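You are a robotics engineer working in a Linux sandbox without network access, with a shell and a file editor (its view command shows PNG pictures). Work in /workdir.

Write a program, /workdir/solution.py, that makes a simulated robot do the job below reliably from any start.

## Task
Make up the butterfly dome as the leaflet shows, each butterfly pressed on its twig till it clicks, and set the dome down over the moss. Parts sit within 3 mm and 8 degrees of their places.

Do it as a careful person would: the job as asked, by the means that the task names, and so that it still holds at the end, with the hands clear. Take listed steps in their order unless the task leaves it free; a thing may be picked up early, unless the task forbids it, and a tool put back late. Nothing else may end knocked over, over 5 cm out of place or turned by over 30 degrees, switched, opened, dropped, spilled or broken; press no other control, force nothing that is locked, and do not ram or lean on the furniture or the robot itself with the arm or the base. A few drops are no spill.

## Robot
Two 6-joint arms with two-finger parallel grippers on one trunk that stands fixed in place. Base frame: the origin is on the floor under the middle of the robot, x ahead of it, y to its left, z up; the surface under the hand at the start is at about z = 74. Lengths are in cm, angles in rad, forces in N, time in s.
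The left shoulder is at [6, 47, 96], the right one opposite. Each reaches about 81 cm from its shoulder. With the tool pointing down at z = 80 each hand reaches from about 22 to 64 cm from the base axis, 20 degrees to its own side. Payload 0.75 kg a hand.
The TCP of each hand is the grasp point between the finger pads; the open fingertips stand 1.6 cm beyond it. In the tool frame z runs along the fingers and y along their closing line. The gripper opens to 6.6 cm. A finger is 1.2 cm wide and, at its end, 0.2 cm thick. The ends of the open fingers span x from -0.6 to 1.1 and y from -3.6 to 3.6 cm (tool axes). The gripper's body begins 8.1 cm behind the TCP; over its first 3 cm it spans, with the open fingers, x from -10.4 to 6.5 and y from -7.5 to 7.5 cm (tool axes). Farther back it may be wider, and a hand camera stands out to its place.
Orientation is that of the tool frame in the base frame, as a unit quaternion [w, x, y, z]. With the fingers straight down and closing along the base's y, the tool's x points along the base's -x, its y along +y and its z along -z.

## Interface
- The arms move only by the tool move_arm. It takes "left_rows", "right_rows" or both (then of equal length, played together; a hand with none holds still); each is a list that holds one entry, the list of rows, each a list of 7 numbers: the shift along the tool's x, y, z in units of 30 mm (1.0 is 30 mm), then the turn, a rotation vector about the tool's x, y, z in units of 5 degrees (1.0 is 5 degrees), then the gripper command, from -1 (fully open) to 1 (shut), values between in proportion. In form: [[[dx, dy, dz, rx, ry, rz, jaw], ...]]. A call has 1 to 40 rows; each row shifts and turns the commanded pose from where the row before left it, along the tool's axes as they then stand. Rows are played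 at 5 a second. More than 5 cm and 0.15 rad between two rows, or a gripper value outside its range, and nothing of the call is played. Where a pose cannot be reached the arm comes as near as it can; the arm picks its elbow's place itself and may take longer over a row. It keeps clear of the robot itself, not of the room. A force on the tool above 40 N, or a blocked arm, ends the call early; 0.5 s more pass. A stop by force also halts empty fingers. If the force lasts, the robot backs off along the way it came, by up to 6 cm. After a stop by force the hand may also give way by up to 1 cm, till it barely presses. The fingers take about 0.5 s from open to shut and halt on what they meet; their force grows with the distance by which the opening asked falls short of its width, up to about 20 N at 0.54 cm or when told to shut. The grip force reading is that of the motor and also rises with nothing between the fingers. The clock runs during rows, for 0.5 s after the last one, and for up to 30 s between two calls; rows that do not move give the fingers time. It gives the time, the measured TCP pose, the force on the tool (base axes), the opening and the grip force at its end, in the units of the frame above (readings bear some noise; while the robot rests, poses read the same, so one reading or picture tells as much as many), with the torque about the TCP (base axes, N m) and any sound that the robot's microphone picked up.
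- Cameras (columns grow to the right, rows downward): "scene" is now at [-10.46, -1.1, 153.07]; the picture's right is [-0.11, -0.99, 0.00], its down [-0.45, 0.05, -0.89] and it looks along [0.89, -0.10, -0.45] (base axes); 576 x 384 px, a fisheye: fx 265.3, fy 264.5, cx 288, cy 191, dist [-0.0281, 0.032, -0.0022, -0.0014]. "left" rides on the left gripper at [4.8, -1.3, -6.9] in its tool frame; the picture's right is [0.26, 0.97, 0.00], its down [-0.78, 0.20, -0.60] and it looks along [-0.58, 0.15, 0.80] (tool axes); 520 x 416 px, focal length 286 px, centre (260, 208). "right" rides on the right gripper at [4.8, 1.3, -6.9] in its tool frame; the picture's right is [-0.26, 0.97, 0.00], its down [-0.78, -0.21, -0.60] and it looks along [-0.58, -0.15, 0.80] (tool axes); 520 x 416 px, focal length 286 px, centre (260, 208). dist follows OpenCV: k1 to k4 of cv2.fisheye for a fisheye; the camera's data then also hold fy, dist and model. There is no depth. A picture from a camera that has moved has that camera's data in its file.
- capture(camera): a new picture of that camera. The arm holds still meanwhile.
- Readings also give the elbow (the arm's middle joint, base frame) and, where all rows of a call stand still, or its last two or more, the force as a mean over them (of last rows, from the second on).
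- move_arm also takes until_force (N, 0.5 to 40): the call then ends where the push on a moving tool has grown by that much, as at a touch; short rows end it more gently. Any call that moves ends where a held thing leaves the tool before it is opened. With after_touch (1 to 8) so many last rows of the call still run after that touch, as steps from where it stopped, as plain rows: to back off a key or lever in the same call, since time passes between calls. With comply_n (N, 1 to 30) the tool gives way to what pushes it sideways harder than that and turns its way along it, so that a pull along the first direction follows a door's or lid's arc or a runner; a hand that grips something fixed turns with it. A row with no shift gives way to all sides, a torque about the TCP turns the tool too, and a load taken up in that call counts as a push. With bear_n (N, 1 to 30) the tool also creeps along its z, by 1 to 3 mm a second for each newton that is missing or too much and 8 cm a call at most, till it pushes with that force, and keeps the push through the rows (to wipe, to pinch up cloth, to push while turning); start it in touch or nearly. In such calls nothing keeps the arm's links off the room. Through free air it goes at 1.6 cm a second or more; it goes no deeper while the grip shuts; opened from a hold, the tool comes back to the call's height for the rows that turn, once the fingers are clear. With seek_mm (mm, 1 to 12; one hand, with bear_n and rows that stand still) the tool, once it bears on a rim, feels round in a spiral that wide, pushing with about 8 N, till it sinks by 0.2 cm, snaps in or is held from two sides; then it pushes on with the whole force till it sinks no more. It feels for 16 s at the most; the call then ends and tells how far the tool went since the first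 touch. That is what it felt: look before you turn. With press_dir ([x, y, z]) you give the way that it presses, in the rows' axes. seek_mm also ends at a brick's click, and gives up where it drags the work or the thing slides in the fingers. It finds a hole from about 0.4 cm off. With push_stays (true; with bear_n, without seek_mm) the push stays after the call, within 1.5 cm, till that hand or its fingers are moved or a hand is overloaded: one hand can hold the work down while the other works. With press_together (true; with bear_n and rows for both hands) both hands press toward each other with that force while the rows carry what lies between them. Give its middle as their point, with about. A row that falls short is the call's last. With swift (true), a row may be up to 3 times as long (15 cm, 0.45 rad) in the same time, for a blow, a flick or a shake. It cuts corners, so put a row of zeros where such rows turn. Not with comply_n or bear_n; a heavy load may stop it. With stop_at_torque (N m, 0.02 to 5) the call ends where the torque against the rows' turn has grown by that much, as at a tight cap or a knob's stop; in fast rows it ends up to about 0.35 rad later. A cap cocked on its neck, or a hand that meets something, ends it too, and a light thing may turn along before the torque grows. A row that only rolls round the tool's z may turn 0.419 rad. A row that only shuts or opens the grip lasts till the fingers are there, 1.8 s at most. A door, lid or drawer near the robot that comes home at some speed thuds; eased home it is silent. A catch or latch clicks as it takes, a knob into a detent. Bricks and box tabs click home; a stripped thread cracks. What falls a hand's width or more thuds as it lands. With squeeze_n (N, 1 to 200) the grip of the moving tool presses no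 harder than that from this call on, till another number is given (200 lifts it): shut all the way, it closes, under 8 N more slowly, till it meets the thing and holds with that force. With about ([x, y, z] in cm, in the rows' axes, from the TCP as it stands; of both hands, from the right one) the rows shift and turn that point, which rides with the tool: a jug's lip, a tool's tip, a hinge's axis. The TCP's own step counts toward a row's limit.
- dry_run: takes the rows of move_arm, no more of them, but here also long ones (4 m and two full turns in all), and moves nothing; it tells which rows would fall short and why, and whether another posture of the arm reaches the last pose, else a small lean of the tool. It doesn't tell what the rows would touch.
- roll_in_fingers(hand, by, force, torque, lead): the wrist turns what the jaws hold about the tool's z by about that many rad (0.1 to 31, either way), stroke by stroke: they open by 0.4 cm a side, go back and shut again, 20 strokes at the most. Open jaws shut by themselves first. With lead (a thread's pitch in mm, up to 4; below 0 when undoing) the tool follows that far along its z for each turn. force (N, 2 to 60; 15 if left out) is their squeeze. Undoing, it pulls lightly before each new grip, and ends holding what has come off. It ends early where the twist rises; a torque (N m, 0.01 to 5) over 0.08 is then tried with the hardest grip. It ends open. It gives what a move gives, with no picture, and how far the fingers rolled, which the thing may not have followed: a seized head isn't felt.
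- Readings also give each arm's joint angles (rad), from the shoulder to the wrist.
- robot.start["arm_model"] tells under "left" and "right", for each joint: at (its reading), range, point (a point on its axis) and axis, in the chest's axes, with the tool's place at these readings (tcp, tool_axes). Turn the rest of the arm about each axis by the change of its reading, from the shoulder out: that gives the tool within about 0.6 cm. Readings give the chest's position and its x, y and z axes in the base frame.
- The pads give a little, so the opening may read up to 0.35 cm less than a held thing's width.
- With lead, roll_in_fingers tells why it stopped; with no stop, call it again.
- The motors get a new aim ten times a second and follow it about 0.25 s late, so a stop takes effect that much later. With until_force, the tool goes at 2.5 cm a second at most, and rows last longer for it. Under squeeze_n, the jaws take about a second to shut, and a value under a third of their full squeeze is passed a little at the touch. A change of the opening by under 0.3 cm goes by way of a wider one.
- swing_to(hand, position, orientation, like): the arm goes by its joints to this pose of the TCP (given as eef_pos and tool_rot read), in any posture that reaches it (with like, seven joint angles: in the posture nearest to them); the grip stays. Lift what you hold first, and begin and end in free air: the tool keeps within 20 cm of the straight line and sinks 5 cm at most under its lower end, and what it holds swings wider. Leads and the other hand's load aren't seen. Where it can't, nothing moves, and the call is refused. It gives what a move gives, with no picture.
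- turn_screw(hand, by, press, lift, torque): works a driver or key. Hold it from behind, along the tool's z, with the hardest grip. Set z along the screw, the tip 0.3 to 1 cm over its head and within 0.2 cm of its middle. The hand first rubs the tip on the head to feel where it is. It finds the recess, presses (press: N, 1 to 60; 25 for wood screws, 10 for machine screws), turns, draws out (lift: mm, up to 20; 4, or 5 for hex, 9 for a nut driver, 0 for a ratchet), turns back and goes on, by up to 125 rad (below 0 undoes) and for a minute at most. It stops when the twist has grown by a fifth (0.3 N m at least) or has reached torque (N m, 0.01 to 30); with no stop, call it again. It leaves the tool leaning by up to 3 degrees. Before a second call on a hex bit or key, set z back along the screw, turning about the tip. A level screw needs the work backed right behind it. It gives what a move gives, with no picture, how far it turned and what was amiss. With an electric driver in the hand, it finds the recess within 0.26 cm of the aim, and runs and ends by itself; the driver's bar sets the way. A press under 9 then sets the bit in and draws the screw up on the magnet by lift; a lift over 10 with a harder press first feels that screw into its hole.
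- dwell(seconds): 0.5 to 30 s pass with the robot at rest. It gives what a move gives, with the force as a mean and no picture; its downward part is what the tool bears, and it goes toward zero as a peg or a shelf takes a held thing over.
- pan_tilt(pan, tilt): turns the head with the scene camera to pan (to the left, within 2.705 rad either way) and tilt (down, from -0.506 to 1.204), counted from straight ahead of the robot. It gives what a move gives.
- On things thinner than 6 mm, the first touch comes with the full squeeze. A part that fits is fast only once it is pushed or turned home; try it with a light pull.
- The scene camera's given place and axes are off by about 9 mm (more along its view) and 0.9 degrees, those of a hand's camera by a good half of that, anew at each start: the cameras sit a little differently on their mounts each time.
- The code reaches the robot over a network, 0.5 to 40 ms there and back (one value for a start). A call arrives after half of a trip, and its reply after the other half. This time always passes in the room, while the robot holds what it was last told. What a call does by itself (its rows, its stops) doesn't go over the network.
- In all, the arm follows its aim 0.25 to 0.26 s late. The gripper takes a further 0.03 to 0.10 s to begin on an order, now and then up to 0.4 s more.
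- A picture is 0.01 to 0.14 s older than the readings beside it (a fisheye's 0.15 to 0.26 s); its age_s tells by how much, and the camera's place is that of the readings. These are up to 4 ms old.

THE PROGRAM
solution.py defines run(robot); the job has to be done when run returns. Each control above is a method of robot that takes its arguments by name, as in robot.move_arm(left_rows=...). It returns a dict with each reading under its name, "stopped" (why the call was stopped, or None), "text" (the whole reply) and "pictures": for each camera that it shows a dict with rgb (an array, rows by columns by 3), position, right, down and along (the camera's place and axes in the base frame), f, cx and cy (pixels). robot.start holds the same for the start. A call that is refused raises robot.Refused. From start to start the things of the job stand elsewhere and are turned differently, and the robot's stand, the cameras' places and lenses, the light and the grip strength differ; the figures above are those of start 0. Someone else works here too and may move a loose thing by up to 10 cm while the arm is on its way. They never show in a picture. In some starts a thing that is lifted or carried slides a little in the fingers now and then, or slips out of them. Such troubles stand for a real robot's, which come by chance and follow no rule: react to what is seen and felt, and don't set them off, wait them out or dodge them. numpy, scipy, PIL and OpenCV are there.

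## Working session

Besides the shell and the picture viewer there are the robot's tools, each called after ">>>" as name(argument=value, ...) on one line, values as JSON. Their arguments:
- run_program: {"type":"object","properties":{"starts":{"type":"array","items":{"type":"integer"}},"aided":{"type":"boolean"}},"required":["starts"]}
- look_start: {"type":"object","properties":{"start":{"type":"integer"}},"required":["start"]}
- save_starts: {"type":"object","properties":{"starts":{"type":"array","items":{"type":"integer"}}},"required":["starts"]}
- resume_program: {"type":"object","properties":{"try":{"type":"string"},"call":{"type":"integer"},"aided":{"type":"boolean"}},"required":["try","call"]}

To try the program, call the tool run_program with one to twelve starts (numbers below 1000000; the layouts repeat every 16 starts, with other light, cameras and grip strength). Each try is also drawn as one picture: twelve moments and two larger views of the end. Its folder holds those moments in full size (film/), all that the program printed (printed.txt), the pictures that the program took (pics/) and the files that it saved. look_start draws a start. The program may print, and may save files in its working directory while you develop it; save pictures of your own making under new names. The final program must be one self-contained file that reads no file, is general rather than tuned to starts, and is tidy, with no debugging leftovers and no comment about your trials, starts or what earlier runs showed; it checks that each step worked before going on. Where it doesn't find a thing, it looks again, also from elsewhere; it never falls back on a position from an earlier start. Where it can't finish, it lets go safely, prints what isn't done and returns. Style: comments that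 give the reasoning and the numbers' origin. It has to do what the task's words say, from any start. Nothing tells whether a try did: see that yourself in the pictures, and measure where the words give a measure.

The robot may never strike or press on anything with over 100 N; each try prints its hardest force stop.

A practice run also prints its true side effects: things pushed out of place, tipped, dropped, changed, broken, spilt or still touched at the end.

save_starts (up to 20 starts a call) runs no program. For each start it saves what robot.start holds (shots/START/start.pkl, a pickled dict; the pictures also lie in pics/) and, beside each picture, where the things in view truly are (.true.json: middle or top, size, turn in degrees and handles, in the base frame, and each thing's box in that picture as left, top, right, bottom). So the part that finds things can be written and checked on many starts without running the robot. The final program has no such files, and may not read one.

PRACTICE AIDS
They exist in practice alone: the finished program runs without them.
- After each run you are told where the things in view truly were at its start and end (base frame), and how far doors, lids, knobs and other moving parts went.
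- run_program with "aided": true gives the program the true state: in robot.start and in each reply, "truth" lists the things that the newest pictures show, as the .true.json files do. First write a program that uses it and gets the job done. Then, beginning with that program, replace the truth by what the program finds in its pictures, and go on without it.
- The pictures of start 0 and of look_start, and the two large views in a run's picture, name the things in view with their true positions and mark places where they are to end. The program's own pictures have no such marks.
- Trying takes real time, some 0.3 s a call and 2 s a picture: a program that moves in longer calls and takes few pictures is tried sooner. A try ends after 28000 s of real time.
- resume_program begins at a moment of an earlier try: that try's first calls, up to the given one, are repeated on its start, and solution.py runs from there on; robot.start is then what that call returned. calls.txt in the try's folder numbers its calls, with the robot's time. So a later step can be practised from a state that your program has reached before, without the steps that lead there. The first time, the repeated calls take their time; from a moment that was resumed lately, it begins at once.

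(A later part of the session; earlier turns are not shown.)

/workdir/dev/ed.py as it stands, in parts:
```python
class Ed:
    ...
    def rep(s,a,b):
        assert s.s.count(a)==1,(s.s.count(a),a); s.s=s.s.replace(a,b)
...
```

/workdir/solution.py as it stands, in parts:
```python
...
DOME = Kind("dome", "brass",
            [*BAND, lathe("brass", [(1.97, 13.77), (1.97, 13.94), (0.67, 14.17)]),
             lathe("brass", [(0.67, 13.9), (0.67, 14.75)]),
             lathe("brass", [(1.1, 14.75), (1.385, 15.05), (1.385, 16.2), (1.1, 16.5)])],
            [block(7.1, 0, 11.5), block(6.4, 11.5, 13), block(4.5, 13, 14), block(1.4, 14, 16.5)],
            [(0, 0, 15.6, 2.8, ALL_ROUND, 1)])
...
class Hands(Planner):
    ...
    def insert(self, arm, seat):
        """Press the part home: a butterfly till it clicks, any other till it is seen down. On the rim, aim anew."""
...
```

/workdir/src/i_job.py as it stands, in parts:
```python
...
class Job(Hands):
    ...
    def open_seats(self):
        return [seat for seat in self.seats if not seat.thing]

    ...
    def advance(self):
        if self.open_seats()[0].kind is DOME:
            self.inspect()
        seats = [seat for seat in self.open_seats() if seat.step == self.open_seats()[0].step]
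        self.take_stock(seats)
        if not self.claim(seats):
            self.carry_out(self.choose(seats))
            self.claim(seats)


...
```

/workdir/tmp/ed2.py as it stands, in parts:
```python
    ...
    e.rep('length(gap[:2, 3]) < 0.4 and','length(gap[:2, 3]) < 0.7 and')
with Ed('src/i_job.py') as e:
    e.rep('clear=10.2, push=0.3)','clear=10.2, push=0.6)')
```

>>> run_program(starts=[80,81,82,83,86,88,91,92], aided=true)

```text
start 80: the program ran to its end; ended at 0 s after 0 calls; force stops 0; side effects: none; picture: runs/026_start80/film.png
truly, at the start (base frame, cm): toadstool middle [56.4, 34.1, 77.2], turned 52.0 degrees; toadstool middle [59.3, 23.8, 77.2], turned 60.0 degrees; long twig middle [39.0, 19.5, 79.9], turned -90.0 degrees; long twig middle [51.0, 19.5, 79.9], turned -90.0 degrees; short twig middle [57.0, 19.5, 78.2], turned -90.0 degrees; short twig middle [45.0, 19.5, 78.2], turned -90.0 degrees; clear dome middle [56.8, -16.5, 83.3], turned -90.0 degrees; blue butterfly middle [45.1, -11.5, 77.0], turned -90.0 degrees; orange butterfly middle [37.6, -20.0, 77.0], turned -90.0 degrees; yellow butterfly middle [37.6, -11.5, 77.0], turned -90.0 degrees; pink butterfly middle [45.1, -20.0, 77.0], turned -90.0 degrees; mossy base middle [49.5, 3.5, 76.3], turned -90.0 degrees; butterfly dome project board middle [48.5, 3.5, 75.3], turned -90.0 degrees; purple t-shirt middle [67.5, 54.4, 77.5], its own corners (two of the hem, then the upper outer ends) [[71.8, 54.4, 74.5], [67.5, 56.0, 74.5], [62.6, 62.4, 74.5], [68.6, 43.8, 74.7]], the middle of its top edge [62.5, 51.9, 74.5], 20% lying open; shirt basket middle [67.0, 54.0, 76.5], turned -90.0 degrees
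truly, at the end (base frame, cm): toadstool middle [56.4, 34.1, 77.2], turned 52.0 degrees; toadstool middle [59.3, 23.8, 77.2], turned 60.0 degrees; long twig middle [39.0, 19.5, 79.9], turned -90.0 degrees; long twig middle [51.0, 19.5, 79.9], turned -90.0 degrees; short twig middle [57.0, 19.5, 78.2], turned -90.0 degrees; short twig middle [45.0, 19.5, 78.2], turned -90.0 degrees; clear dome middle [56.8, -16.5, 83.3], turned -90.0 degrees; blue butterfly middle [45.1, -11.5, 77.0], turned -90.0 degrees; orange butterfly middle [37.6, -20.0, 77.0], turned -90.0 degrees; yellow butterfly middle [37.6, -11.5, 77.0], turned -90.0 degrees; pink butterfly middle [45.1, -20.0, 77.0], turned -90.0 degrees; mossy base middle [49.5, 3.5, 76.3], turned -90.0 degrees; butterfly dome project board middle [48.5, 3.5, 75.3], turned -90.0 degrees; purple t-shirt middle [67.5, 54.4, 77.5], its own corners (two of the hem, then the upper outer ends) [[71.8, 54.4, 74.5], [67.5, 56.0, 74.5], [62.6, 62.4, 74.5], [68.6, 43.8, 74.7]], the middle of its top edge [62.5, 51.9, 74.5], 20% lying open; shirt basket middle [67.0, 54.0, 76.5], turned -90.0 degrees
Traceback (most recent call last):
  File "solution.py", line 1789, in run
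    try: _run(_Robot(robot))
         ~~~~^^^^^^^^^^^^^^^
  File "solution.py", line 1712, in run
    job.advance()
    ~~~~~~~~~~~^^
  File "solution.py", line 1698, in advance
    self.inspect()
    ~~~~~~~~~~~~^^
  File "solution.py", line 1683, in inspect
    views = [self.look(arm, self.base.mark + 4 * UP, 24, 40 * DEG, 0, without=self.things) for arm in self.arms]
                            ^^^^^^^^^^^^^^
AttributeError: 'NoneType' object has no attribute 'mark'

start 81: the program ran to its end; ended at 0 s after 0 calls; force stops 0; side effects: none; picture: runs/026_start81/film.png
truly, at the start (base frame, cm): long twig middle [44.0, 14.5, 79.9], turned -90.0 degrees; long twig middle [56.0, 14.5, 79.9], turned -90.0 degrees; clear dome middle [61.8, -21.5, 83.3], turned -90.0 degrees; blue butterfly middle [50.1, -16.5, 77.0], turned -90.0 degrees; orange butterfly middle [42.6, -25.0, 77.0], turned -90.0 degrees; yellow butterfly middle [42.6, -16.5, 77.0], turned -90.0 degrees; pink butterfly middle [50.1, -25.0, 77.0], turned -90.0 degrees; mossy base middle [54.5, -1.5, 76.3], turned -90.0 degrees; butterfly dome project board middle [53.5, -1.5, 75.3], turned -90.0 degrees
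truly, at the end (base frame, cm): long twig middle [44.0, 14.5, 79.9], turned -90.0 degrees; long twig middle [56.0, 14.5, 79.9], turned -90.0 degrees; clear dome middle [61.8, -21.5, 83.3], turned -90.0 degrees; blue butterfly middle [50.1, -16.5, 77.0], turned -90.0 degrees; orange butterfly middle [42.6, -25.0, 77.0], turned -90.0 degrees; yellow butterfly middle [42.6, -16.5, 77.0], turned -90.0 degrees; pink butterfly middle [50.1, -25.0, 77.0], turned -90.0 degrees; mossy base middle [54.5, -1.5, 76.3], turned -90.0 degrees; butterfly dome project board middle [53.5, -1.5, 75.3], turned -90.0 degrees
Traceback (most recent call last):
  File "solution.py", line 1789, in run
    try: _run(_Robot(robot))
         ~~~~^^^^^^^^^^^^^^^
  File "solution.py", line 1712, in run
    job.advance()
    ~~~~~~~~~~~^^
  File "solution.py", line 1698, in advance
    self.inspect()
    ~~~~~~~~~~~~^^
  File "solution.py", line 1683, in inspect
    views = [self.look(arm, self.base.mark + 4 * UP, 24, 40 * DEG, 0, without=self.things) for arm in self.arms]
                            ^^^^^^^^^^^^^^
AttributeError: 'NoneType' object has no attribute 'mark'

start 82: the program ran to its end; ended at 0 s after 0 calls; force stops 0; side effects: none; picture: runs/026_start82/film.png
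truly, at the start (base frame, cm): toadstool middle [66.1, 15.3, 76.1], turned -103.0 degrees; toadstool middle [30.5, 22.3, 76.1], turned 33.0 degrees; crystal point middle [37.2, 8.1, 77.8], turned -48.0 degrees; long twig middle [39.0, 14.5, 79.9], turned -90.0 degrees; long twig middle [51.0, 14.5, 79.9], turned -90.0 degrees; short twig middle [57.0, 14.5, 78.2], turned -90.0 degrees; short twig middle [45.0, 14.5, 78.2], turned -90.0 degrees; clear dome middle [58.1, -22.4, 83.3], turned -116.0 degrees; blue butterfly middle [45.1, -16.5, 77.0], turned -90.0 degrees; orange butterfly middle [37.6, -25.0, 77.0], turned -90.0 degrees; yellow butterfly middle [37.6, -16.5, 77.0], turned -90.0 degrees; pink butterfly middle [45.1, -25.0, 77.0], turned -90.0 degrees; mossy base middle [49.5, -1.5, 76.3], turned -90.0 degrees; butterfly dome project board middle [48.5, -1.5, 75.3], turned -90.0 degrees
truly, at the end (base frame, cm): toadstool middle [66.1, 15.3, 76.1], turned -103.0 degrees; toadstool middle [30.5, 22.3, 76.1], turned 33.0 degrees; crystal point middle [37.2, 8.1, 77.8], turned -48.0 degrees; long twig middle [39.0, 14.5, 79.9], turned -90.0 degrees; long twig middle [51.0, 14.5, 79.9], turned -90.0 degrees; short twig middle [57.0, 14.5, 78.2], turned -90.0 degrees; short twig middle [45.0, 14.5, 78.2], turned -90.0 degrees; clear dome middle [58.1, -22.4, 83.3], turned -116.0 degrees; blue butterfly middle [45.1, -16.5, 77.0], turned -90.0 degrees; orange butterfly middle [37.6, -25.0, 77.0], turned -90.0 degrees; yellow butterfly middle [37.6, -16.5, 77.0], turned -90.0 degrees; pink butterfly middle [45.1, -25.0, 77.0], turned -90.0 degrees; mossy base middle [49.5, -1.5, 76.3], turned -90.0 degrees; butterfly dome project board middle [48.5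, -1.5, 75.3], turned -90.0 degrees
Traceback (most recent call last):
  File "solution.py", line 1789, in run
    try: _run(_Robot(robot))
         ~~~~^^^^^^^^^^^^^^^
  File "solution.py", line 1712, in run
    job.advance()
    ~~~~~~~~~~~^^
  File "solution.py", line 1698, in advance
    self.inspect()
    ~~~~~~~~~~~~^^
  File "solution.py", line 1683, in inspect
    views = [self.look(arm, self.base.mark + 4 * UP, 24, 40 * DEG, 0, without=self.things) for arm in self.arms]
                            ^^^^^^^^^^^^^^
AttributeError: 'NoneType' object has no attribute 'mark'

start 83: the program ran to its end; ended at 0 s after 0 calls; force stops 0; side effects: none; picture: runs/026_start83/film.png
truly, at the start (base frame, cm): toadstool middle [30.5, -13.4, 75.1], turned 113.0 degrees; toadstool middle [39.8, 27.6, 76.1], turned -59.0 degrees; crystal point middle [37.1, 2.3, 77.8], turned -92.0 degrees; long twig middle [39.0, 9.5, 79.9], turned -90.0 degrees; long twig middle [51.0, 9.5, 79.9], turned -90.0 degrees; short twig middle [57.0, 9.5, 78.2], turned -90.0 degrees; short twig middle [45.0, 9.5, 78.2], turned -90.0 degrees; clear dome middle [56.8, -26.5, 83.3], turned -90.0 degrees; blue butterfly middle [45.1, -21.5, 77.0], turned -90.0 degrees; orange butterfly middle [37.6, -30.0, 77.0], turned -90.0 degrees; yellow butterfly middle [37.6, -21.5, 77.0], turned -90.0 degrees; pink butterfly middle [45.1, -30.0, 77.0], turned -90.0 degrees; mossy base middle [49.5, -6.5, 76.3], turned -90.0 degrees; butterfly dome project board middle [48.5, -6.5, 75.3], turned -90.0 degrees
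truly, at the end (base frame, cm): toadstool middle [30.5, -13.4, 75.1], turned 113.0 degrees; toadstool middle [39.8, 27.6, 76.1], turned -59.0 degrees; crystal point middle [37.1, 2.3, 77.8], turned -92.0 degrees; long twig middle [39.0, 9.5, 79.9], turned -90.0 degrees; long twig middle [51.0, 9.5, 79.9], turned -90.0 degrees; short twig middle [57.0, 9.5, 78.2], turned -90.0 degrees; short twig middle [45.0, 9.5, 78.2], turned -90.0 degrees; clear dome middle [56.8, -26.5, 83.3], turned -90.0 degrees; blue butterfly middle [45.1, -21.5, 77.0], turned -90.0 degrees; orange butterfly middle [37.6, -30.0, 77.0], turned -90.0 degrees; yellow butterfly middle [37.6, -21.5, 77.0], turned -90.0 degrees; pink butterfly middle [45.1, -30.0, 77.0], turned -90.0 degrees; mossy base middle [49.5, -6.5, 76.3], turned -90.0 degrees; butterfly dome project board middle [48.5, -6.5, 75.3], turned -90.0 degrees
Traceback (most recent call last):
  File "solution.py", line 1789, in run
    try: _run(_Robot(robot))
         ~~~~^^^^^^^^^^^^^^^
  File "solution.py", line 1712, in run
    job.advance()
    ~~~~~~~~~~~^^
  File "solution.py", line 1698, in advance
    self.inspect()
    ~~~~~~~~~~~~^^
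  File "solution.py", line 1683, in inspect
    views = [self.look(arm, self.base.mark + 4 * UP, 24, 40 * DEG, 0, without=self.things) for arm in self.arms]
                            ^^^^^^^^^^^^^^
AttributeError: 'NoneType' object has no attribute 'mark'

start 86: the program ran to its end; ended at 0 s after 0 calls; force stops 0; side effects: none; picture: runs/026_start86/film.png
truly, at the start (base frame, cm): toadstool middle [30.0, 16.2, 77.2], turned -171.0 degrees; toadstool middle [55.7, 11.0, 77.2], turned 102.0 degrees; crystal point middle [55.3, 26.1, 77.8], turned 179.0 degrees; long twig middle [34.0, 19.5, 79.9], turned -90.0 degrees; long twig middle [46.0, 19.5, 79.9], turned -90.0 degrees; short twig middle [52.0, 19.5, 78.2], turned -90.0 degrees; short twig middle [40.0, 19.5, 78.2], turned -90.0 degrees; clear dome middle [51.8, -16.5, 83.3], turned -90.0 degrees; blue butterfly middle [40.1, -11.5, 77.0], turned -90.0 degrees; orange butterfly middle [32.6, -20.0, 77.0], turned -90.0 degrees; yellow butterfly middle [32.6, -11.5, 77.0], turned -90.0 degrees; pink butterfly middle [40.1, -20.0, 77.0], turned -90.0 degrees; mossy base middle [44.5, 3.5, 76.3], turned -90.0 degrees; butterfly dome project board middle [43.5, 3.5, 75.3], turned -90.0 degrees
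truly, at the end (base frame, cm): toadstool middle [30.0, 16.2, 77.2], turned -171.0 degrees; toadstool middle [55.7, 11.0, 77.2], turned 102.0 degrees; crystal point middle [55.3, 26.1, 77.8], turned 179.0 degrees; long twig middle [34.0, 19.5, 79.9], turned -90.0 degrees; long twig middle [46.0, 19.5, 79.9], turned -90.0 degrees; short twig middle [52.0, 19.5, 78.2], turned -90.0 degrees; short twig middle [40.0, 19.5, 78.2], turned -90.0 degrees; clear dome middle [51.8, -16.5, 83.3], turned -90.0 degrees; blue butterfly middle [40.1, -11.5, 77.0], turned -90.0 degrees; orange butterfly middle [32.6, -20.0, 77.0], turned -90.0 degrees; yellow butterfly middle [32.6, -11.5, 77.0], turned -90.0 degrees; pink butterfly middle [40.1, -20.0, 77.0], turned -90.0 degrees; mossy base middle [44.5, 3.5, 76.3], turned -90.0 degrees; butterfly dome project board middle [43.5, 3.5, 75.3], turned -90.0 degrees
Traceback (most recent call last):
  File "solution.py", line 1789, in run
    try: _run(_Robot(robot))
         ~~~~^^^^^^^^^^^^^^^
  File "solution.py", line 1712, in run
    job.advance()
    ~~~~~~~~~~~^^
  File "solution.py", line 1698, in advance
    self.inspect()
    ~~~~~~~~~~~~^^
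  File "solution.py", line 1683, in inspect
    views = [self.look(arm, self.base.mark + 4 * UP, 24, 40 * DEG, 0, without=self.things) for arm in self.arms]
                            ^^^^^^^^^^^^^^
AttributeError: 'NoneType' object has no attribute 'mark'

start 88: the program ran to its end; ended at 0 s after 0 calls; force stops 0; side effects: none; picture: runs/026_start88/film.png
truly, at the start (base frame, cm): toadstool middle [54.1, 18.5, 77.2], turned -19.0 degrees; toadstool middle [31.2, 19.3, 77.2], turned -179.0 degrees; crystal point middle [53.9, 2.9, 77.8], turned 147.0 degrees; long twig middle [29.0, 14.5, 79.9], turned -90.0 degrees; long twig middle [41.0, 14.5, 79.9], turned -90.0 degrees; short twig middle [47.0, 14.5, 78.2], turned -90.0 degrees; short twig middle [35.0, 14.5, 78.2], turned -90.0 degrees; clear dome middle [46.8, -21.5, 83.3], turned -90.0 degrees; blue butterfly middle [35.1, -16.5, 77.0], turned -90.0 degrees; orange butterfly middle [27.6, -25.0, 77.0], turned -90.0 degrees; yellow butterfly middle [27.6, -16.5, 77.0], turned -90.0 degrees; pink butterfly middle [35.1, -25.0, 77.0], turned -90.0 degrees; mossy base middle [39.5, -1.5, 76.3], turned -90.0 degrees; butterfly dome project board middle [38.5, -1.5, 75.3], turned -90.0 degrees; butterfly dome leaflet middle [70.1, 8.7, 87.3], turned -86.0 degrees
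truly, at the end (base frame, cm): toadstool middle [54.1, 18.5, 77.2], turned -19.0 degrees; toadstool middle [31.2, 19.3, 77.2], turned -179.0 degrees; crystal point middle [53.9, 2.9, 77.8], turned 147.0 degrees; long twig middle [29.0, 14.5, 79.9], turned -90.0 degrees; long twig middle [41.0, 14.5, 79.9], turned -90.0 degrees; short twig middle [47.0, 14.5, 78.2], turned -90.0 degrees; short twig middle [35.0, 14.5, 78.2], turned -90.0 degrees; clear dome middle [46.8, -21.5, 83.3], turned -90.0 degrees; blue butterfly middle [35.1, -16.5, 77.0], turned -90.0 degrees; orange butterfly middle [27.6, -25.0, 77.0], turned -90.0 degrees; yellow butterfly middle [27.6, -16.5, 77.0], turned -90.0 degrees; pink butterfly middle [35.1, -25.0, 77.0], turned -90.0 degrees; mossy base middle [39.5, -1.5, 76.3], turned -90.0 degrees; butterfly dome project board middle [38.5, -1.5, 75.3], turned -90.0 degrees; butterfly dome leaflet middle [70.1, 8.7, 87.3], turned -86.0 degrees
Traceback (most recent call last):
  File "solution.py", line 1789, in run
    try: _run(_Robot(robot))
         ~~~~^^^^^^^^^^^^^^^
  File "solution.py", line 1712, in run
    job.advance()
    ~~~~~~~~~~~^^
  File "solution.py", line 1698, in advance
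    self.inspect()
    ~~~~~~~~~~~~^^
  File "solution.py", line 1683, in inspect
    views = [self.look(arm, self.base.mark + 4 * UP, 24, 40 * DEG, 0, without=self.things) for arm in self.arms]
                            ^^^^^^^^^^^^^^
AttributeError: 'NoneType' object has no attribute 'mark'

start 91: the program ran to its end; ended at 0 s after 0 calls; force stops 0; side effects: none; picture: runs/026_start91/film.png
truly, at the start (base frame, cm): toadstool middle [61.3, 4.8, 77.2], turned 159.0 degrees; toadstool middle [60.2, -4.3, 77.2], turned 73.0 degrees; crystal point middle [29.5, -11.3, 76.7], turned 49.0 degrees; long twig middle [39.0, 4.5, 79.9], turned -90.0 degrees; long twig middle [51.0, 4.5, 79.9], turned -90.0 degrees; short twig middle [57.0, 4.5, 78.2], turned -90.0 degrees; short twig middle [45.0, 4.5, 78.2], turned -90.0 degrees; clear dome middle [56.8, -31.5, 83.3], turned -90.0 degrees; blue butterfly middle [45.1, -26.5, 77.0], turned -90.0 degrees; orange butterfly middle [37.6, -35.0, 77.0], turned -90.0 degrees; yellow butterfly middle [37.6, -26.5, 77.0], turned -90.0 degrees; pink butterfly middle [45.1, -35.0, 77.0], turned -90.0 degrees; mossy base middle [49.5, -11.5, 76.3], turned -90.0 degrees; butterfly dome project board middle [48.5, -11.5, 75.3], turned -90.0 degrees
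truly, at the end (base frame, cm): toadstool middle [61.3, 4.8, 77.2], turned 159.0 degrees; toadstool middle [60.2, -4.3, 77.2], turned 73.0 degrees; crystal point middle [29.5, -11.3, 76.7], turned 49.0 degrees; long twig middle [39.0, 4.5, 79.9], turned -90.0 degrees; long twig middle [51.0, 4.5, 79.9], turned -90.0 degrees; short twig middle [57.0, 4.5, 78.2], turned -90.0 degrees; short twig middle [45.0, 4.5, 78.2], turned -90.0 degrees; clear dome middle [56.8, -31.5, 83.3], turned -90.0 degrees; blue butterfly middle [45.1, -26.5, 77.0], turned -90.0 degrees; orange butterfly middle [37.6, -35.0, 77.0], turned -90.0 degrees; yellow butterfly middle [37.6, -26.5, 77.0], turned -90.0 degrees; pink butterfly middle [45.1, -35.0, 77.0], turned -90.0 degrees; mossy base middle [49.5, -11.5, 76.3], turned -90.0 degrees; butterfly dome project board middle [48.5, -11.5, 75.3], turned -90.0 degrees
Traceback (most recent call last):
  File "solution.py", line 1789, in run
    try: _run(_Robot(robot))
         ~~~~^^^^^^^^^^^^^^^
  File "solution.py", line 1712, in run
    job.advance()
    ~~~~~~~~~~~^^
  File "solution.py", line 1698, in advance
    self.inspect()
    ~~~~~~~~~~~~^^
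  File "solution.py", line 1683, in inspect
    views = [self.look(arm, self.base.mark + 4 * UP, 24, 40 * DEG, 0, without=self.things) for arm in self.arms]
                            ^^^^^^^^^^^^^^
AttributeError: 'NoneType' object has no attribute 'mark'

start 92: the program ran to its end; ended at 0 s after 0 calls; force stops 0; side effects: none; picture: runs/026_start92/film.png
truly, at the start (base frame, cm): toadstool middle [36.5, 22.3, 77.2], turned -17.0 degrees; toadstool middle [63.8, -0.3, 77.2], turned -42.0 degrees; crystal point middle [45.9, 9.0, 77.8], turned -71.0 degrees; long twig middle [39.0, 14.5, 79.9], turned -90.0 degrees; long twig middle [51.0, 14.5, 79.9], turned -90.0 degrees; short twig middle [57.0, 14.5, 78.2], turned -90.0 degrees; short twig middle [45.0, 14.5, 78.2], turned -90.0 degrees; clear dome middle [59.4, -26.4, 83.3], turned 95.0 degrees; blue butterfly middle [45.1, -16.5, 77.0], turned -90.0 degrees; orange butterfly middle [37.6, -25.0, 77.0], turned -90.0 degrees; yellow butterfly middle [37.6, -16.5, 77.0], turned -90.0 degrees; pink butterfly middle [45.1, -25.0, 77.0], turned -90.0 degrees; mossy base middle [49.5, -1.5, 76.3], turned -90.0 degrees; butterfly dome project board middle [48.5, -1.5, 75.3], turned -90.0 degrees
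truly, at the end (base frame, cm): toadstool middle [36.5, 22.3, 77.2], turned -17.0 degrees; toadstool middle [63.8, -0.3, 77.2], turned -42.0 degrees; crystal point middle [45.9, 9.0, 77.8], turned -71.0 degrees; long twig middle [39.0, 14.5, 79.9], turned -90.0 degrees; long twig middle [51.0, 14.5, 79.9], turned -90.0 degrees; short twig middle [57.0, 14.5, 78.2], turned -90.0 degrees; short twig middle [45.0, 14.5, 78.2], turned -90.0 degrees; clear dome middle [59.4, -26.4, 83.3], turned 95.0 degrees; blue butterfly middle [45.1, -16.5, 77.0], turned -90.0 degrees; orange butterfly middle [37.6, -25.0, 77.0], turned -90.0 degrees; yellow butterfly middle [37.6, -16.5, 77.0], turned -90.0 degrees; pink butterfly middle [45.1, -25.0, 77.0], turned -90.0 degrees; mossy base middle [49.5, -1.5, 76.3], turned -90.0 degrees; butterfly dome project board middle [48.5, -1.5, 75.3], turned -90.0 degrees
Traceback (most recent call last):
  File "solution.py", line 1789, in run
    try: _run(_Robot(robot))
         ~~~~^^^^^^^^^^^^^^^
  File "solution.py", line 1712, in run
    job.advance()
    ~~~~~~~~~~~^^
  File "solution.py", line 1698, in advance
    self.inspect()
    ~~~~~~~~~~~~^^
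  File "solution.py", line 1683, in inspect
    views = [self.look(arm, self.base.mark + 4 * UP, 24, 40 * DEG, 0, without=self.things) for arm in self.arms]
                            ^^^^^^^^^^^^^^
AttributeError: 'NoneType' object has no attribute 'mark'
```

```bash
cd /workdir && python3 - <<'EOF'
import sys; sys.path.insert(0,'dev')
from ed import Ed
with Ed('src/i_job.py') as e:
    e.rep("        if self.open_seats()[0].kind is DOME:","        if self.surveyed and self.open_seats()[0].kind is DOME:")
EOF
(cat src/*.py dev/debug.py dev/drops.py; echo "DROP={'dome':1}; SHARE=0.62; ONLY=[11]") > solution.py && python3 -c "import solution"; tail -22 solution.py
```

```text
# ======== development only: let parts fall on purpose ========
_rng=None; _dropped=set()
_travel=Space.travel
def _travel_drop(self,arm,goal):
    global _rng
    if _rng is None: _rng=np.random.default_rng(int(abs(self.robot.start['left_force'][0]*1000+self.robot.start['right_eef_pos'][0]*7919)))
    t=arm.load
    if t and t not in _dropped:
        _dropped.add(t)
        if _rng.random()<DROP.get(t.kind.name.split()[-1],0):
            way,_=self.route(arm,goal); k=max(2,int(len(way)*_rng.uniform(0.02,SHARE)))
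            arm.trim=np.zeros(6); arm.follow(way[:k],rest=1)
            say('DROP',t.kind.name,(arm.pose@arm.grip)[:3,3])
            arm.set_jaw(arm.width+.7); arm.set_jaw(0)
            if not arm.holds: arm.lose_track(); raise Failed('dropped on purpose')
    return _travel(self,arm,goal)
Space.travel=_travel_drop
_leaflet=leaflet
def leaflet(): 
    L=_leaflet(); return [L[i] for i in ONLY]
DROP={'dome':1}; SHARE=0.62; ONLY=[11]
```

>>> run_program(starts=[80,81,82,83,86,88,91,92], aided=true)

```text
start 80: the program ran to its end; ended at 1683 s after 545 calls; force stops 0; side effects: none; picture: runs/027_start80/film.png
truly, at the start (base frame, cm): toadstool middle [56.4, 34.1, 77.2], turned 52.0 degrees; toadstool middle [59.3, 23.8, 77.2], turned 60.0 degrees; long twig middle [39.0, 19.5, 79.9], turned -90.0 degrees; long twig middle [51.0, 19.5, 79.9], turned -90.0 degrees; short twig middle [57.0, 19.5, 78.2], turned -90.0 degrees; short twig middle [45.0, 19.5, 78.2], turned -90.0 degrees; clear dome middle [56.8, -16.5, 83.3], turned -90.0 degrees; blue butterfly middle [45.1, -11.5, 77.0], turned -90.0 degrees; orange butterfly middle [37.6, -20.0, 77.0], turned -90.0 degrees; yellow butterfly middle [37.6, -11.5, 77.0], turned -90.0 degrees; pink butterfly middle [45.1, -20.0, 77.0], turned -90.0 degrees; mossy base middle [49.5, 3.5, 76.3], turned -90.0 degrees; butterfly dome project board middle [48.5, 3.5, 75.3], turned -90.0 degrees; purple t-shirt middle [67.5, 54.4, 77.5], its own corners (two of the hem, then the upper outer ends) [[71.8, 54.4, 74.5], [67.5, 56.0, 74.5], [62.6, 62.4, 74.5], [68.6, 43.8, 74.7]], the middle of its top edge [62.5, 51.9, 74.5], 20% lying open; shirt basket middle [67.0, 54.0, 76.5], turned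 -90.0 degrees
truly, at the end (base frame, cm): toadstool middle [56.4, 34.1, 77.2], turned 52.0 degrees; toadstool middle [59.3, 23.8, 77.2], turned 60.0 degrees; crystal point middle [63.6, 15.9, 77.8], turned -105.0 degrees; long twig middle [39.0, 19.5, 79.9], turned -90.0 degrees; long twig middle [51.0, 19.5, 79.9], turned -90.0 degrees; short twig middle [57.0, 19.5, 78.2], turned -90.0 degrees; clear dome middle [44.4, 4.4, 84.9], turned -22.0 degrees; blue butterfly middle [45.1, -11.5, 77.0], turned -90.0 degrees; orange butterfly middle [37.6, -20.0, 77.0], turned -90.0 degrees; yellow butterfly middle [37.6, -11.5, 77.0], turned -90.0 degrees; pink butterfly middle [45.1, -20.0, 77.0], turned -90.0 degrees
Trouble: dropped on purpose.
Trouble: dropped on purpose.
Trouble: dropped on purpose.
Trouble: dropped on purpose.
Trouble: the dome isn't where it was.
Trouble: dropped on purpose.
Trouble: dropped on purpose.
Trouble: the dome isn't where it was.
Trouble: dropped on purpose.
Trouble: the dome can't be found.
Not done: dome over the moss.

start 81: the program ran to its end; ended at 992 s after 414 calls; force stops 0; side effects: none; picture: runs/027_start81/film.png
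truly, at the start (base frame, cm): long twig middle [44.0, 14.5, 79.9], turned -90.0 degrees; long twig middle [56.0, 14.5, 79.9], turned -90.0 degrees; clear dome middle [61.8, -21.5, 83.3], turned -90.0 degrees; blue butterfly middle [50.1, -16.5, 77.0], turned -90.0 degrees; orange butterfly middle [42.6, -25.0, 77.0], turned -90.0 degrees; yellow butterfly middle [42.6, -16.5, 77.0], turned -90.0 degrees; pink butterfly middle [50.1, -25.0, 77.0], turned -90.0 degrees; mossy base middle [54.5, -1.5, 76.3], turned -90.0 degrees; butterfly dome project board middle [53.5, -1.5, 75.3], turned -90.0 degrees
truly, at the end (base frame, cm): toadstool middle [68.3, 18.2, 77.2], turned 164.0 degrees; long twig middle [44.0, 14.5, 79.9], turned -90.0 degrees; long twig middle [56.0, 14.5, 79.9], turned -90.0 degrees; short twig middle [62.0, 14.5, 78.2], turned -90.0 degrees; clear dome middle [58.7, -14.0, 84.5], turned -48.0 degrees; blue butterfly middle [50.0, -16.5, 77.0], turned -73.0 degrees; orange butterfly middle [42.6, -25.0, 77.0], turned -90.0 degrees; yellow butterfly middle [42.6, -16.5, 77.0], turned -90.0 degrees; pink butterfly middle [50.1, -25.0, 77.0], turned -90.0 degrees
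Trouble: dropped on purpose.
Trouble: dropped on purpose.
Trouble: dropped on purpose.
Trouble: dropped on purpose.
Trouble: dropped on purpose.
Trouble: dropped on purpose.
Trouble: the dome can't be put there as it is held.
Trouble: the dome can't be put there as it is held.
Trouble: dropped on purpose.
Trouble: dropped on purpose.
Not done: dome over the moss.

start 82: the program ran to its end; ended at 917 s after 376 calls; force stops 0; side effects: none; picture: runs/027_start82/film.png
truly, at the start (base frame, cm): toadstool middle [66.1, 15.3, 76.1], turned -103.0 degrees; toadstool middle [30.5, 22.3, 76.1], turned 33.0 degrees; crystal point middle [37.2, 8.1, 77.8], turned -48.0 degrees; long twig middle [39.0, 14.5, 79.9], turned -90.0 degrees; long twig middle [51.0, 14.5, 79.9], turned -90.0 degrees; short twig middle [57.0, 14.5, 78.2], turned -90.0 degrees; short twig middle [45.0, 14.5, 78.2], turned -90.0 degrees; clear dome middle [58.1, -22.4, 83.3], turned -116.0 degrees; blue butterfly middle [45.1, -16.5, 77.0], turned -90.0 degrees; orange butterfly middle [37.6, -25.0, 77.0], turned -90.0 degrees; yellow butterfly middle [37.6, -16.5, 77.0], turned -90.0 degrees; pink butterfly middle [45.1, -25.0, 77.0], turned -90.0 degrees; mossy base middle [49.5, -1.5, 76.3], turned -90.0 degrees; butterfly dome project board middle [48.5, -1.5, 75.3], turned -90.0 degrees
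truly, at the end (base frame, cm): toadstool middle [66.1, 15.3, 76.1], turned -103.0 degrees; toadstool middle [30.5, 22.3, 76.1], turned 33.0 degrees; long twig middle [39.0, 14.5, 79.9], turned -90.0 degrees; long twig middle [51.0, 14.5, 79.9], turned -90.0 degrees; short twig middle [57.0, 14.5, 78.2], turned -90.0 degrees; clear dome middle [51.1, -4.2, 85.3], turned -56.0 degrees; blue butterfly middle [45.1, -16.5, 77.0], turned -90.0 degrees; orange butterfly middle [37.6, -25.0, 77.0], turned -90.0 degrees; yellow butterfly middle [37.6, -16.5, 77.0], turned -90.0 degrees; pink butterfly middle [45.1, -25.0, 77.0], turned -90.0 degrees
Trouble: dropped on purpose.
Trouble: the right arm was stopped: stopped in row 10 (right hand): the held thing left the tool; the commanded pose is now the measured one.
Trouble: dropped on purpose.
Trouble: dropped on purpose.
Trouble: the right arm was stopped: stopped in row 1 (right hand): the held thing left the tool; the commanded pose is now the measured one.
Trouble: dropped on purpose.
Trouble: dropped on purpose.
Trouble: dropped on purpose.
Trouble: dropped on purpose.
Trouble: dropped on purpose.
Not done: dome over the moss.

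start 83: the program ran to its end; ended at 836 s after 325 calls; force stops 0; side effects: none; picture: runs/027_start83/film.png
truly, at the start (base frame, cm): toadstool middle [30.5, -13.4, 75.1], turned 113.0 degrees; toadstool middle [39.8, 27.6, 76.1], turned -59.0 degrees; crystal point middle [37.1, 2.3, 77.8], turned -92.0 degrees; long twig middle [39.0, 9.5, 79.9], turned -90.0 degrees; long twig middle [51.0, 9.5, 79.9], turned -90.0 degrees; short twig middle [57.0, 9.5, 78.2], turned -90.0 degrees; short twig middle [45.0, 9.5, 78.2], turned -90.0 degrees; clear dome middle [56.8, -26.5, 83.3], turned -90.0 degrees; blue butterfly middle [45.1, -21.5, 77.0], turned -90.0 degrees; orange butterfly middle [37.6, -30.0, 77.0], turned -90.0 degrees; yellow butterfly middle [37.6, -21.5, 77.0], turned -90.0 degrees; pink butterfly middle [45.1, -30.0, 77.0], turned -90.0 degrees; mossy base middle [49.5, -6.5, 76.3], turned -90.0 degrees; butterfly dome project board middle [48.5, -6.5, 75.3], turned -90.0 degrees
truly, at the end (base frame, cm): toadstool middle [30.5, -13.2, 75.0], turned 114.0 degrees; toadstool middle [39.8, 27.6, 76.1], turned -59.0 degrees; crystal point middle [37.1, 2.3, 77.8], turned -92.0 degrees; long twig middle [39.0, 9.5, 79.9], turned -90.0 degrees; long twig middle [51.0, 9.5, 79.9], turned -90.0 degrees; short twig middle [57.0, 9.5, 78.2], turned -90.0 degrees; clear dome middle [51.1, -13.7, 84.8], turned -57.0 degrees; blue butterfly middle [46.1, -22.5, 76.1], turned -61.0 degrees; orange butterfly middle [37.6, -30.0, 77.0], turned -90.0 degrees; yellow butterfly middle [37.6, -21.5, 77.0], turned -90.0 degrees; pink butterfly middle [45.1, -30.0, 77.0], turned -90.0 degrees
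Trouble: dropped on purpose.
Trouble: the dome isn't where it was.
Trouble: dropped on purpose.
Trouble: dropped on purpose.
Trouble: the dome isn't where it was.
Trouble: dropped on purpose.
Trouble: the dome can't be put there as it is held.
Trouble: dropped on purpose.
Trouble: the dome isn't where it was.
Trouble: the dome isn't where it was.
Not done: dome over the moss.

start 86: the program ran to its end; ended at 983 s after 372 calls; force stops 0; side effects: none; picture: runs/027_start86/film.png
truly, at the start (base frame, cm): toadstool middle [30.0, 16.2, 77.2], turned -171.0 degrees; toadstool middle [55.7, 11.0, 77.2], turned 102.0 degrees; crystal point middle [55.3, 26.1, 77.8], turned 179.0 degrees; long twig middle [34.0, 19.5, 79.9], turned -90.0 degrees; long twig middle [46.0, 19.5, 79.9], turned -90.0 degrees; short twig middle [52.0, 19.5, 78.2], turned -90.0 degrees; short twig middle [40.0, 19.5, 78.2], turned -90.0 degrees; clear dome middle [51.8, -16.5, 83.3], turned -90.0 degrees; blue butterfly middle [40.1, -11.5, 77.0], turned -90.0 degrees; orange butterfly middle [32.6, -20.0, 77.0], turned -90.0 degrees; yellow butterfly middle [32.6, -11.5, 77.0], turned -90.0 degrees; pink butterfly middle [40.1, -20.0, 77.0], turned -90.0 degrees; mossy base middle [44.5, 3.5, 76.3], turned -90.0 degrees; butterfly dome project board middle [43.5, 3.5, 75.3], turned -90.0 degrees
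truly, at the end (base frame, cm): toadstool middle [30.0, 16.2, 77.2], turned -171.0 degrees; toadstool middle [55.7, 11.0, 77.2], turned 102.0 degrees; long twig middle [34.0, 19.5, 79.9], turned -90.0 degrees; long twig middle [46.0, 19.5, 79.9], turned -90.0 degrees; clear dome middle [44.5, 3.4, 84.9], turned -13.0 degrees; blue butterfly middle [40.1, -11.5, 77.0], turned -90.0 degrees; orange butterfly middle [32.6, -20.0, 77.0], turned -90.0 degrees; yellow butterfly middle [32.6, -11.5, 77.0], turned -90.0 degrees; pink butterfly middle [40.1, -20.0, 77.0], turned -90.0 degrees
Trouble: dropped on purpose.
Trouble: dropped on purpose.
Trouble: dropped on purpose.
Trouble: dropped on purpose.
Trouble: dropped on purpose.
Trouble: the dome isn't where it was.
Trouble: the dome isn't where it was.
Trouble: dropped on purpose.
Trouble: dropped on purpose.

start 88: the program ran to its end; ended at 850 s after 306 calls; force stops 0; side effects: none; picture: runs/027_start88/film.png
truly, at the start (base frame, cm): toadstool middle [54.1, 18.5, 77.2], turned -19.0 degrees; toadstool middle [31.2, 19.3, 77.2], turned -179.0 degrees; crystal point middle [53.9, 2.9, 77.8], turned 147.0 degrees; long twig middle [29.0, 14.5, 79.9], turned -90.0 degrees; long twig middle [41.0, 14.5, 79.9], turned -90.0 degrees; short twig middle [47.0, 14.5, 78.2], turned -90.0 degrees; short twig middle [35.0, 14.5, 78.2], turned -90.0 degrees; clear dome middle [46.8, -21.5, 83.3], turned -90.0 degrees; blue butterfly middle [35.1, -16.5, 77.0], turned -90.0 degrees; orange butterfly middle [27.6, -25.0, 77.0], turned -90.0 degrees; yellow butterfly middle [27.6, -16.5, 77.0], turned -90.0 degrees; pink butterfly middle [35.1, -25.0, 77.0], turned -90.0 degrees; mossy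 base middle [39.5, -1.5, 76.3], turned -90.0 degrees; butterfly dome project board middle [38.5, -1.5, 75.3], turned -90.0 degrees; butterfly dome leaflet middle [70.1, 8.7, 87.3], turned -86.0 degrees
truly, at the end (base frame, cm): toadstool middle [31.2, 19.3, 77.2], turned -179.0 degrees; long twig middle [29.0, 14.5, 79.9], turned -90.0 degrees; long twig middle [41.0, 14.5, 79.9], turned -90.0 degrees; clear dome middle [38.3, -7.1, 84.8], turned -37.0 degrees; blue butterfly middle [35.1, -16.5, 77.0], turned -90.0 degrees; orange butterfly middle [27.6, -25.0, 77.0], turned -90.0 degrees; yellow butterfly middle [27.6, -16.5, 77.0], turned -90.0 degrees; pink butterfly middle [35.1, -25.0, 77.0], turned -90.0 degrees; green t-shirt middle [56.5, -52.4, 77.5], its own corners (two of the hem, then the upper outer ends) [[52.2, -52.4, 74.5], [56.5, -54.0, 74.5], [61.4, -60.4, 74.5], [55.4, -41.8, 74.7]], the middle of its top edge [61.5, -49.9, 74.5], 20% lying open; purple t-shirt middle [57.5, 49.4, 77.5], its own corners (two of the hem, then the upper outer ends) [[61.8, 49.4, 74.5], [57.5, 51.0, 74.5], [52.6, 57.4, 74.5], [58.6, 38.8, 74.7]], the middle of its top edge [52.5, 46.9, 74.5], 20% lying open
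Trouble: dropped on purpose.
Trouble: the dome isn't where it was.
Trouble: the dome isn't where it was.
Trouble: dropped on purpose.
Trouble: the dome isn't where it was.
Trouble: dropped on purpose.
Trouble: dropped on purpose.
Trouble: the dome isn't where it was.
Trouble: the dome isn't where it was.
Trouble: dropped on purpose.
Not done: dome over the moss.

start 91: the program ran to its end; ended at 692 s after 277 calls; force stops 0; side effects: none; picture: runs/027_start91/film.png
truly, at the start (base frame, cm): toadstool middle [61.3, 4.8, 77.2], turned 159.0 degrees; toadstool middle [60.2, -4.3, 77.2], turned 73.0 degrees; crystal point middle [29.5, -11.3, 76.7], turned 49.0 degrees; long twig middle [39.0, 4.5, 79.9], turned -90.0 degrees; long twig middle [51.0, 4.5, 79.9], turned -90.0 degrees; short twig middle [57.0, 4.5, 78.2], turned -90.0 degrees; short twig middle [45.0, 4.5, 78.2], turned -90.0 degrees; clear dome middle [56.8, -31.5, 83.3], turned -90.0 degrees; blue butterfly middle [45.1, -26.5, 77.0], turned -90.0 degrees; orange butterfly middle [37.6, -35.0, 77.0], turned -90.0 degrees; yellow butterfly middle [37.6, -26.5, 77.0], turned -90.0 degrees; pink butterfly middle [45.1, -35.0, 77.0], turned -90.0 degrees; mossy base middle [49.5, -11.5, 76.3], turned -90.0 degrees; butterfly dome project board middle [48.5, -11.5, 75.3], turned -90.0 degrees
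truly, at the end (base frame, cm): toadstool middle [61.3, 4.8, 77.2], turned 159.0 degrees; toadstool middle [60.2, -4.3, 77.2], turned 73.0 degrees; crystal point middle [29.5, -11.3, 76.7], turned 49.0 degrees; long twig middle [39.0, 4.5, 79.9], turned -90.0 degrees; long twig middle [51.0, 4.5, 79.9], turned -90.0 degrees; short twig middle [57.0, 4.5, 78.2], turned -90.0 degrees; clear dome middle [49.7, -11.4, 84.9], turned -32.0 degrees; blue butterfly middle [45.1, -26.5, 77.0], turned -90.0 degrees; orange butterfly middle [37.6, -35.0, 77.0], turned -90.0 degrees; yellow butterfly middle [37.6, -26.5, 77.0], turned -90.0 degrees; pink butterfly middle [45.1, -35.0, 77.0], turned -90.0 degrees
Trouble: dropped on purpose.
Trouble: dropped on purpose.
Trouble: dropped on purpose.
Trouble: dropped on purpose.
Trouble: dropped on purpose.
Trouble: dropped on purpose.

start 92: the program ran to its end; ended at 996 s after 383 calls; force stops 0; side effects: none; picture: runs/027_start92/film.png
truly, at the start (base frame, cm): toadstool middle [36.5, 22.3, 77.2], turned -17.0 degrees; toadstool middle [63.8, -0.3, 77.2], turned -42.0 degrees; crystal point middle [45.9, 9.0, 77.8], turned -71.0 degrees; long twig middle [39.0, 14.5, 79.9], turned -90.0 degrees; long twig middle [51.0, 14.5, 79.9], turned -90.0 degrees; short twig middle [57.0, 14.5, 78.2], turned -90.0 degrees; short twig middle [45.0, 14.5, 78.2], turned -90.0 degrees; clear dome middle [59.4, -26.4, 83.3], turned 95.0 degrees; blue butterfly middle [45.1, -16.5, 77.0], turned -90.0 degrees; orange butterfly middle [37.6, -25.0, 77.0], turned -90.0 degrees; yellow butterfly middle [37.6, -16.5, 77.0], turned -90.0 degrees; pink butterfly middle [45.1, -25.0, 77.0], turned -90.0 degrees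; mossy base middle [49.5, -1.5, 76.3], turned -90.0 degrees; butterfly dome project board middle [48.5, -1.5, 75.3], turned -90.0 degrees
truly, at the end (base frame, cm): toadstool middle [36.5, 22.3, 77.2], turned -17.0 degrees; toadstool middle [63.8, -0.3, 77.2], turned -42.0 degrees; long twig middle [39.0, 14.5, 79.9], turned -90.0 degrees; long twig middle [51.0, 14.5, 79.9], turned -90.0 degrees; clear dome middle [56.0, -10.5, 84.6], turned 78.0 degrees; blue butterfly middle [45.1, -16.5, 77.0], turned -90.0 degrees; orange butterfly middle [37.6, -25.0, 77.0], turned -90.0 degrees; yellow butterfly middle [37.6, -16.5, 77.0], turned -90.0 degrees; pink butterfly middle [45.1, -25.0, 77.0], turned -90.0 degrees
Trouble: dropped on purpose.
Trouble: dropped on purpose.
Trouble: dropped on purpose.
Trouble: dropped on purpose.
Trouble: the dome isn't where it was.
Trouble: the dome isn't where it was.
Trouble: the dome can't be put there as it is held.
Trouble: dropped on purpose.
Trouble: the dome isn't where it was.
Trouble: the dome can't be put there as it is held.
Not done: dome over the moss.
```

```bash
cd /workdir && sed -i 's/if t and t not in _dropped:/if t and t.kind not in _dropped:/; s/_dropped.add(t)/_dropped.add(t.kind)/' dev/drops.py; for r in 83 92 ; do echo == $r; grep "fit.*dome\|FAILED\|found dome\|PLAN" runs/027_start$r/trace.txt | sed 's/moved \[[^]]*\]//; s/  */ /g; s/dome over the moss from \[[^]]*\]//; s/yaw [-0-9.]*//g' | cut -c1-130 | tail -n +4 | head -36; done
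```

```text
== 83
189 fit 1 dome [0.91] [155] [ 56.89 -26.43 75.13] lean 0.1  | truth err [0.1 0.08 0.08] tilt 0 
203 fit 2 dome [0.88] [225] [ 56.56 -26.46 77.61] lean 0.8  | truth err [ 0.07 0.08 -0.04] tilt 0 
208 FAILED dropped on purpose
253 found dome [ 56.62 -24.91 74.93] lean 0.1 
253 PLAN  1.01 right [ 56.56 -24.93 91.31] tilt 30 head 5 dome ove 0.1s
260 fit 4 dome [0.] [154] [ 56.62 -24.91 74.93] lean 0.1  | truth err [-0.29 6.98 -0.22] tilt 0 
260 FAILED the dome isn't where it was
304 found dome [ 57.32 -32.74 74.85] lean 0.1 
304 PLAN  1.03 right [ 57.26 -32.74 91.23] tilt 30 head 11 dome ove 0.1s
312 fit 6 dome [0.92] [159] [ 57.07 -32.67 75.12] lean 0.0  | truth err [0.07 0.12 0.07] tilt 0 
327 fit 7 dome [0.95] [213] [ 56.62 -32.75 77.74] lean 1.5  | truth err [ 0.04 0.07 -0.01] tilt 1 
333 FAILED dropped on purpose
378 found dome [ 56.9 -26.67 74.74] lean 0.1 
378 PLAN  1.00 right [ 56.85 -26.73 91.12] tilt 30 head 57 dome ove 0.1s
388 fit 9 dome [0.94] [157] [ 56.85 -26.65 75.07] lean 0.5  | truth err [0.18 0.11 0.02] tilt 0 
403 fit 10 dome [0.7] [223] [ 56.35 -26.73 77.59] lean 1.1  | truth err [0.11 0.07 0.03] tilt 1 
410 FAILED dropped on purpose
458 found dome [ 54.24 -16.8 75.73] lean 0.3 
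458 PLAN  1.02 right [ 54.2 -16.93 92.11] tilt 30 head 36 dome ove 0.1s
466 fit 12 dome [0.39] [154] [ 54.04 -16.46 75.73] lean 1.6  | truth err [ 0.86 -0.75 -0.63] tilt 12 
466 FAILED the dome isn't where it was
511 found dome [ 54.21 -16.8 75.75] lean 0.3 
511 PLAN  1.01 right [ 54.17 -16.92 92.13] tilt 30 head 59 dome ove 0.1s
521 fit 14 dome [0.44] [155] [ 53.87 -16.59 75.78] lean 1.2  | truth err [ 0.72 -0.78 -0.57] tilt 12 
540 fit 15 dome [0.82] [229] [ 52.86 -14.37 79.08] lean 11.3  | truth err [ 0.09 -0.01 0.07] tilt 11 
546 FAILED dropped on purpose
595 found dome [ 47.12 -12.48 75.9 ] lean 0.3 
595 PLAN  1.03 right [ 47.01 -12.56 92.28] tilt 30 head 43 dome ove 0.2s
603 fit 17 dome [0.5] [157] [ 47.27 -12.44 76.04] lean 1.1  | truth err [-0.26 -1.23 -0.61] tilt 15 
618 fit 18 dome [0.85] [231] [48.2 -9.51 79.48] lean 14.3  | truth err [ 0.12 -0. -0.03] tilt 15 
618 FAILED the dome can't be put there as it is held
623 fit 19 dome [0.82] [230] [48.29 -9.76 82.38] lean 14.1  | truth err [ 0.09 -0.01 -0.02] tilt 14 
623 FAILED the dome can't be put there as it is held
634 FAILED dropped on purpose
687 found dome [ 54.86 -20.44 75.41] lean 0.3 
687 PLAN  1.02 right [ 54.82 -20.54 91.79] tilt 30 head 33 dome ove 0.2s
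== 92
191 fit 1 dome [0.87] [146] [ 59.57 -26.28 75.01] lean 0.2  | truth err [ 0.18 0.1 -0.04] tilt 0 
206 fit 2 dome [0.82] [211] [ 59.11 -26.37 77.44] lean 1.3  | truth err [ 0.09 0.08 -0.01] tilt 0 
212 FAILED dropped on purpose
258 found dome [ 59.1 -24.92 74.84] lean 0.0 
258 PLAN  0.98 right [ 59.01 -25.01 91.21] tilt 35 head 42 dome ove 0.1s
268 fit 4 dome [0.88] [147] [ 59.18 -24.9 75.01] lean 0.4  | truth err [ 0.24 0.07 -0.04] tilt 0 
283 fit 5 dome [0.84] [205] [ 59.28 -24.95 77.85] lean 0.4  | truth err [ 0.13 0.08 -0.1 ] tilt 0 
289 FAILED dropped on purpose
336 found dome [ 58.23 -21.2 74.97] lean 0.1 
336 PLAN  1.00 right [ 58.13 -21.27 91.34] tilt 35 head 28 dome ove 0.1s
344 fit 7 dome [0.88] [145] [ 58.14 -21.29 75.03] lean 0.3  | truth err [ 0.07 0.03 -0.02] tilt 0 
358 fit 8 dome [0.86] [203] [ 57.99 -21.27 77.57] lean 0.7  | truth err [ 0.09 0.05 -0.08] tilt 0 
365 FAILED dropped on purpose
411 found dome [ 56.83 -13.98 75.75] lean 0.3 
411 PLAN  1.00 right [ 56.75 -14.12 92.13] tilt 35 head 30 dome ove 0.1s
419 fit 10 dome [0.51] [146] [ 57.04 -13.98 75.98] lean 1.0  | truth err [ 0.91 -0.82 -0.28] tilt 10 
434 fit 11 dome [0.68] [212] [ 55.23 -11.94 78.67] lean 10.8  | truth err [ 0.11 0.08 -0.03] tilt 10 
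441 FAILED dropped on purpose
487 found dome [ 53.21 -11.28 76.56] lean 0.0 
487 PLAN  1.00 right [ 53.12 -11.35 92.93] tilt 35 head 32 dome ove 0.1s
496 fit 13 dome [0.35] [146] [ 53.06 -10.93 76.51] lean 0.6  | truth err [ 0.39 -1.21 0.06] tilt 13 
496 FAILED the dome isn't where it was
563 found dome [ 53.3 -10.79 76.14] lean 0.4 
563 PLAN  0.97 right [ 53.23 -11.02 92.52] tilt 35 head 64 dome ove 0.1s
577 fit 15 dome [0.38] [143] [ 53.55 -10.8 76.17] lean 0.7  | truth err [ 0.8 -1.09 -0.28] tilt 13 
577 FAILED the dome isn't where it was
646 found dome [ 53.26 -10.83 76.17] lean 0.4 
646 PLAN  0.96 right [ 53.25 -11.06 92.54] tilt 35 head 91 dome ove 0.1s
662 fit 17 dome [0.66] [147] [ 52.49 -10.49 76.21] lean 3.9  | truth err [ 0.29 -0.92 -0.26] tilt 13 
677 fit 18 dome [0.77] [199] [52.19 -7.82 79.14] lean 14.2  | truth err [0.19 0.22 0.04] tilt 13 
677 FAILED the dome can't be put there as it is held
682 fit 19 dome [0.77] [199] [52.08 -7.77 81.89] lean 14.5  | truth err [ 0.12 0.24 -0.02] tilt 13 
682 FAILED the dome can't be put there as it is held
692 FAILED dropped on purpose
749 found dome [ 55.09 -16.59 75.54] lean 0.4 
749 PLAN  0.99 right [ 54.98 -16.75 91.91] tilt 35 head 27 dome ove 0.1s
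```

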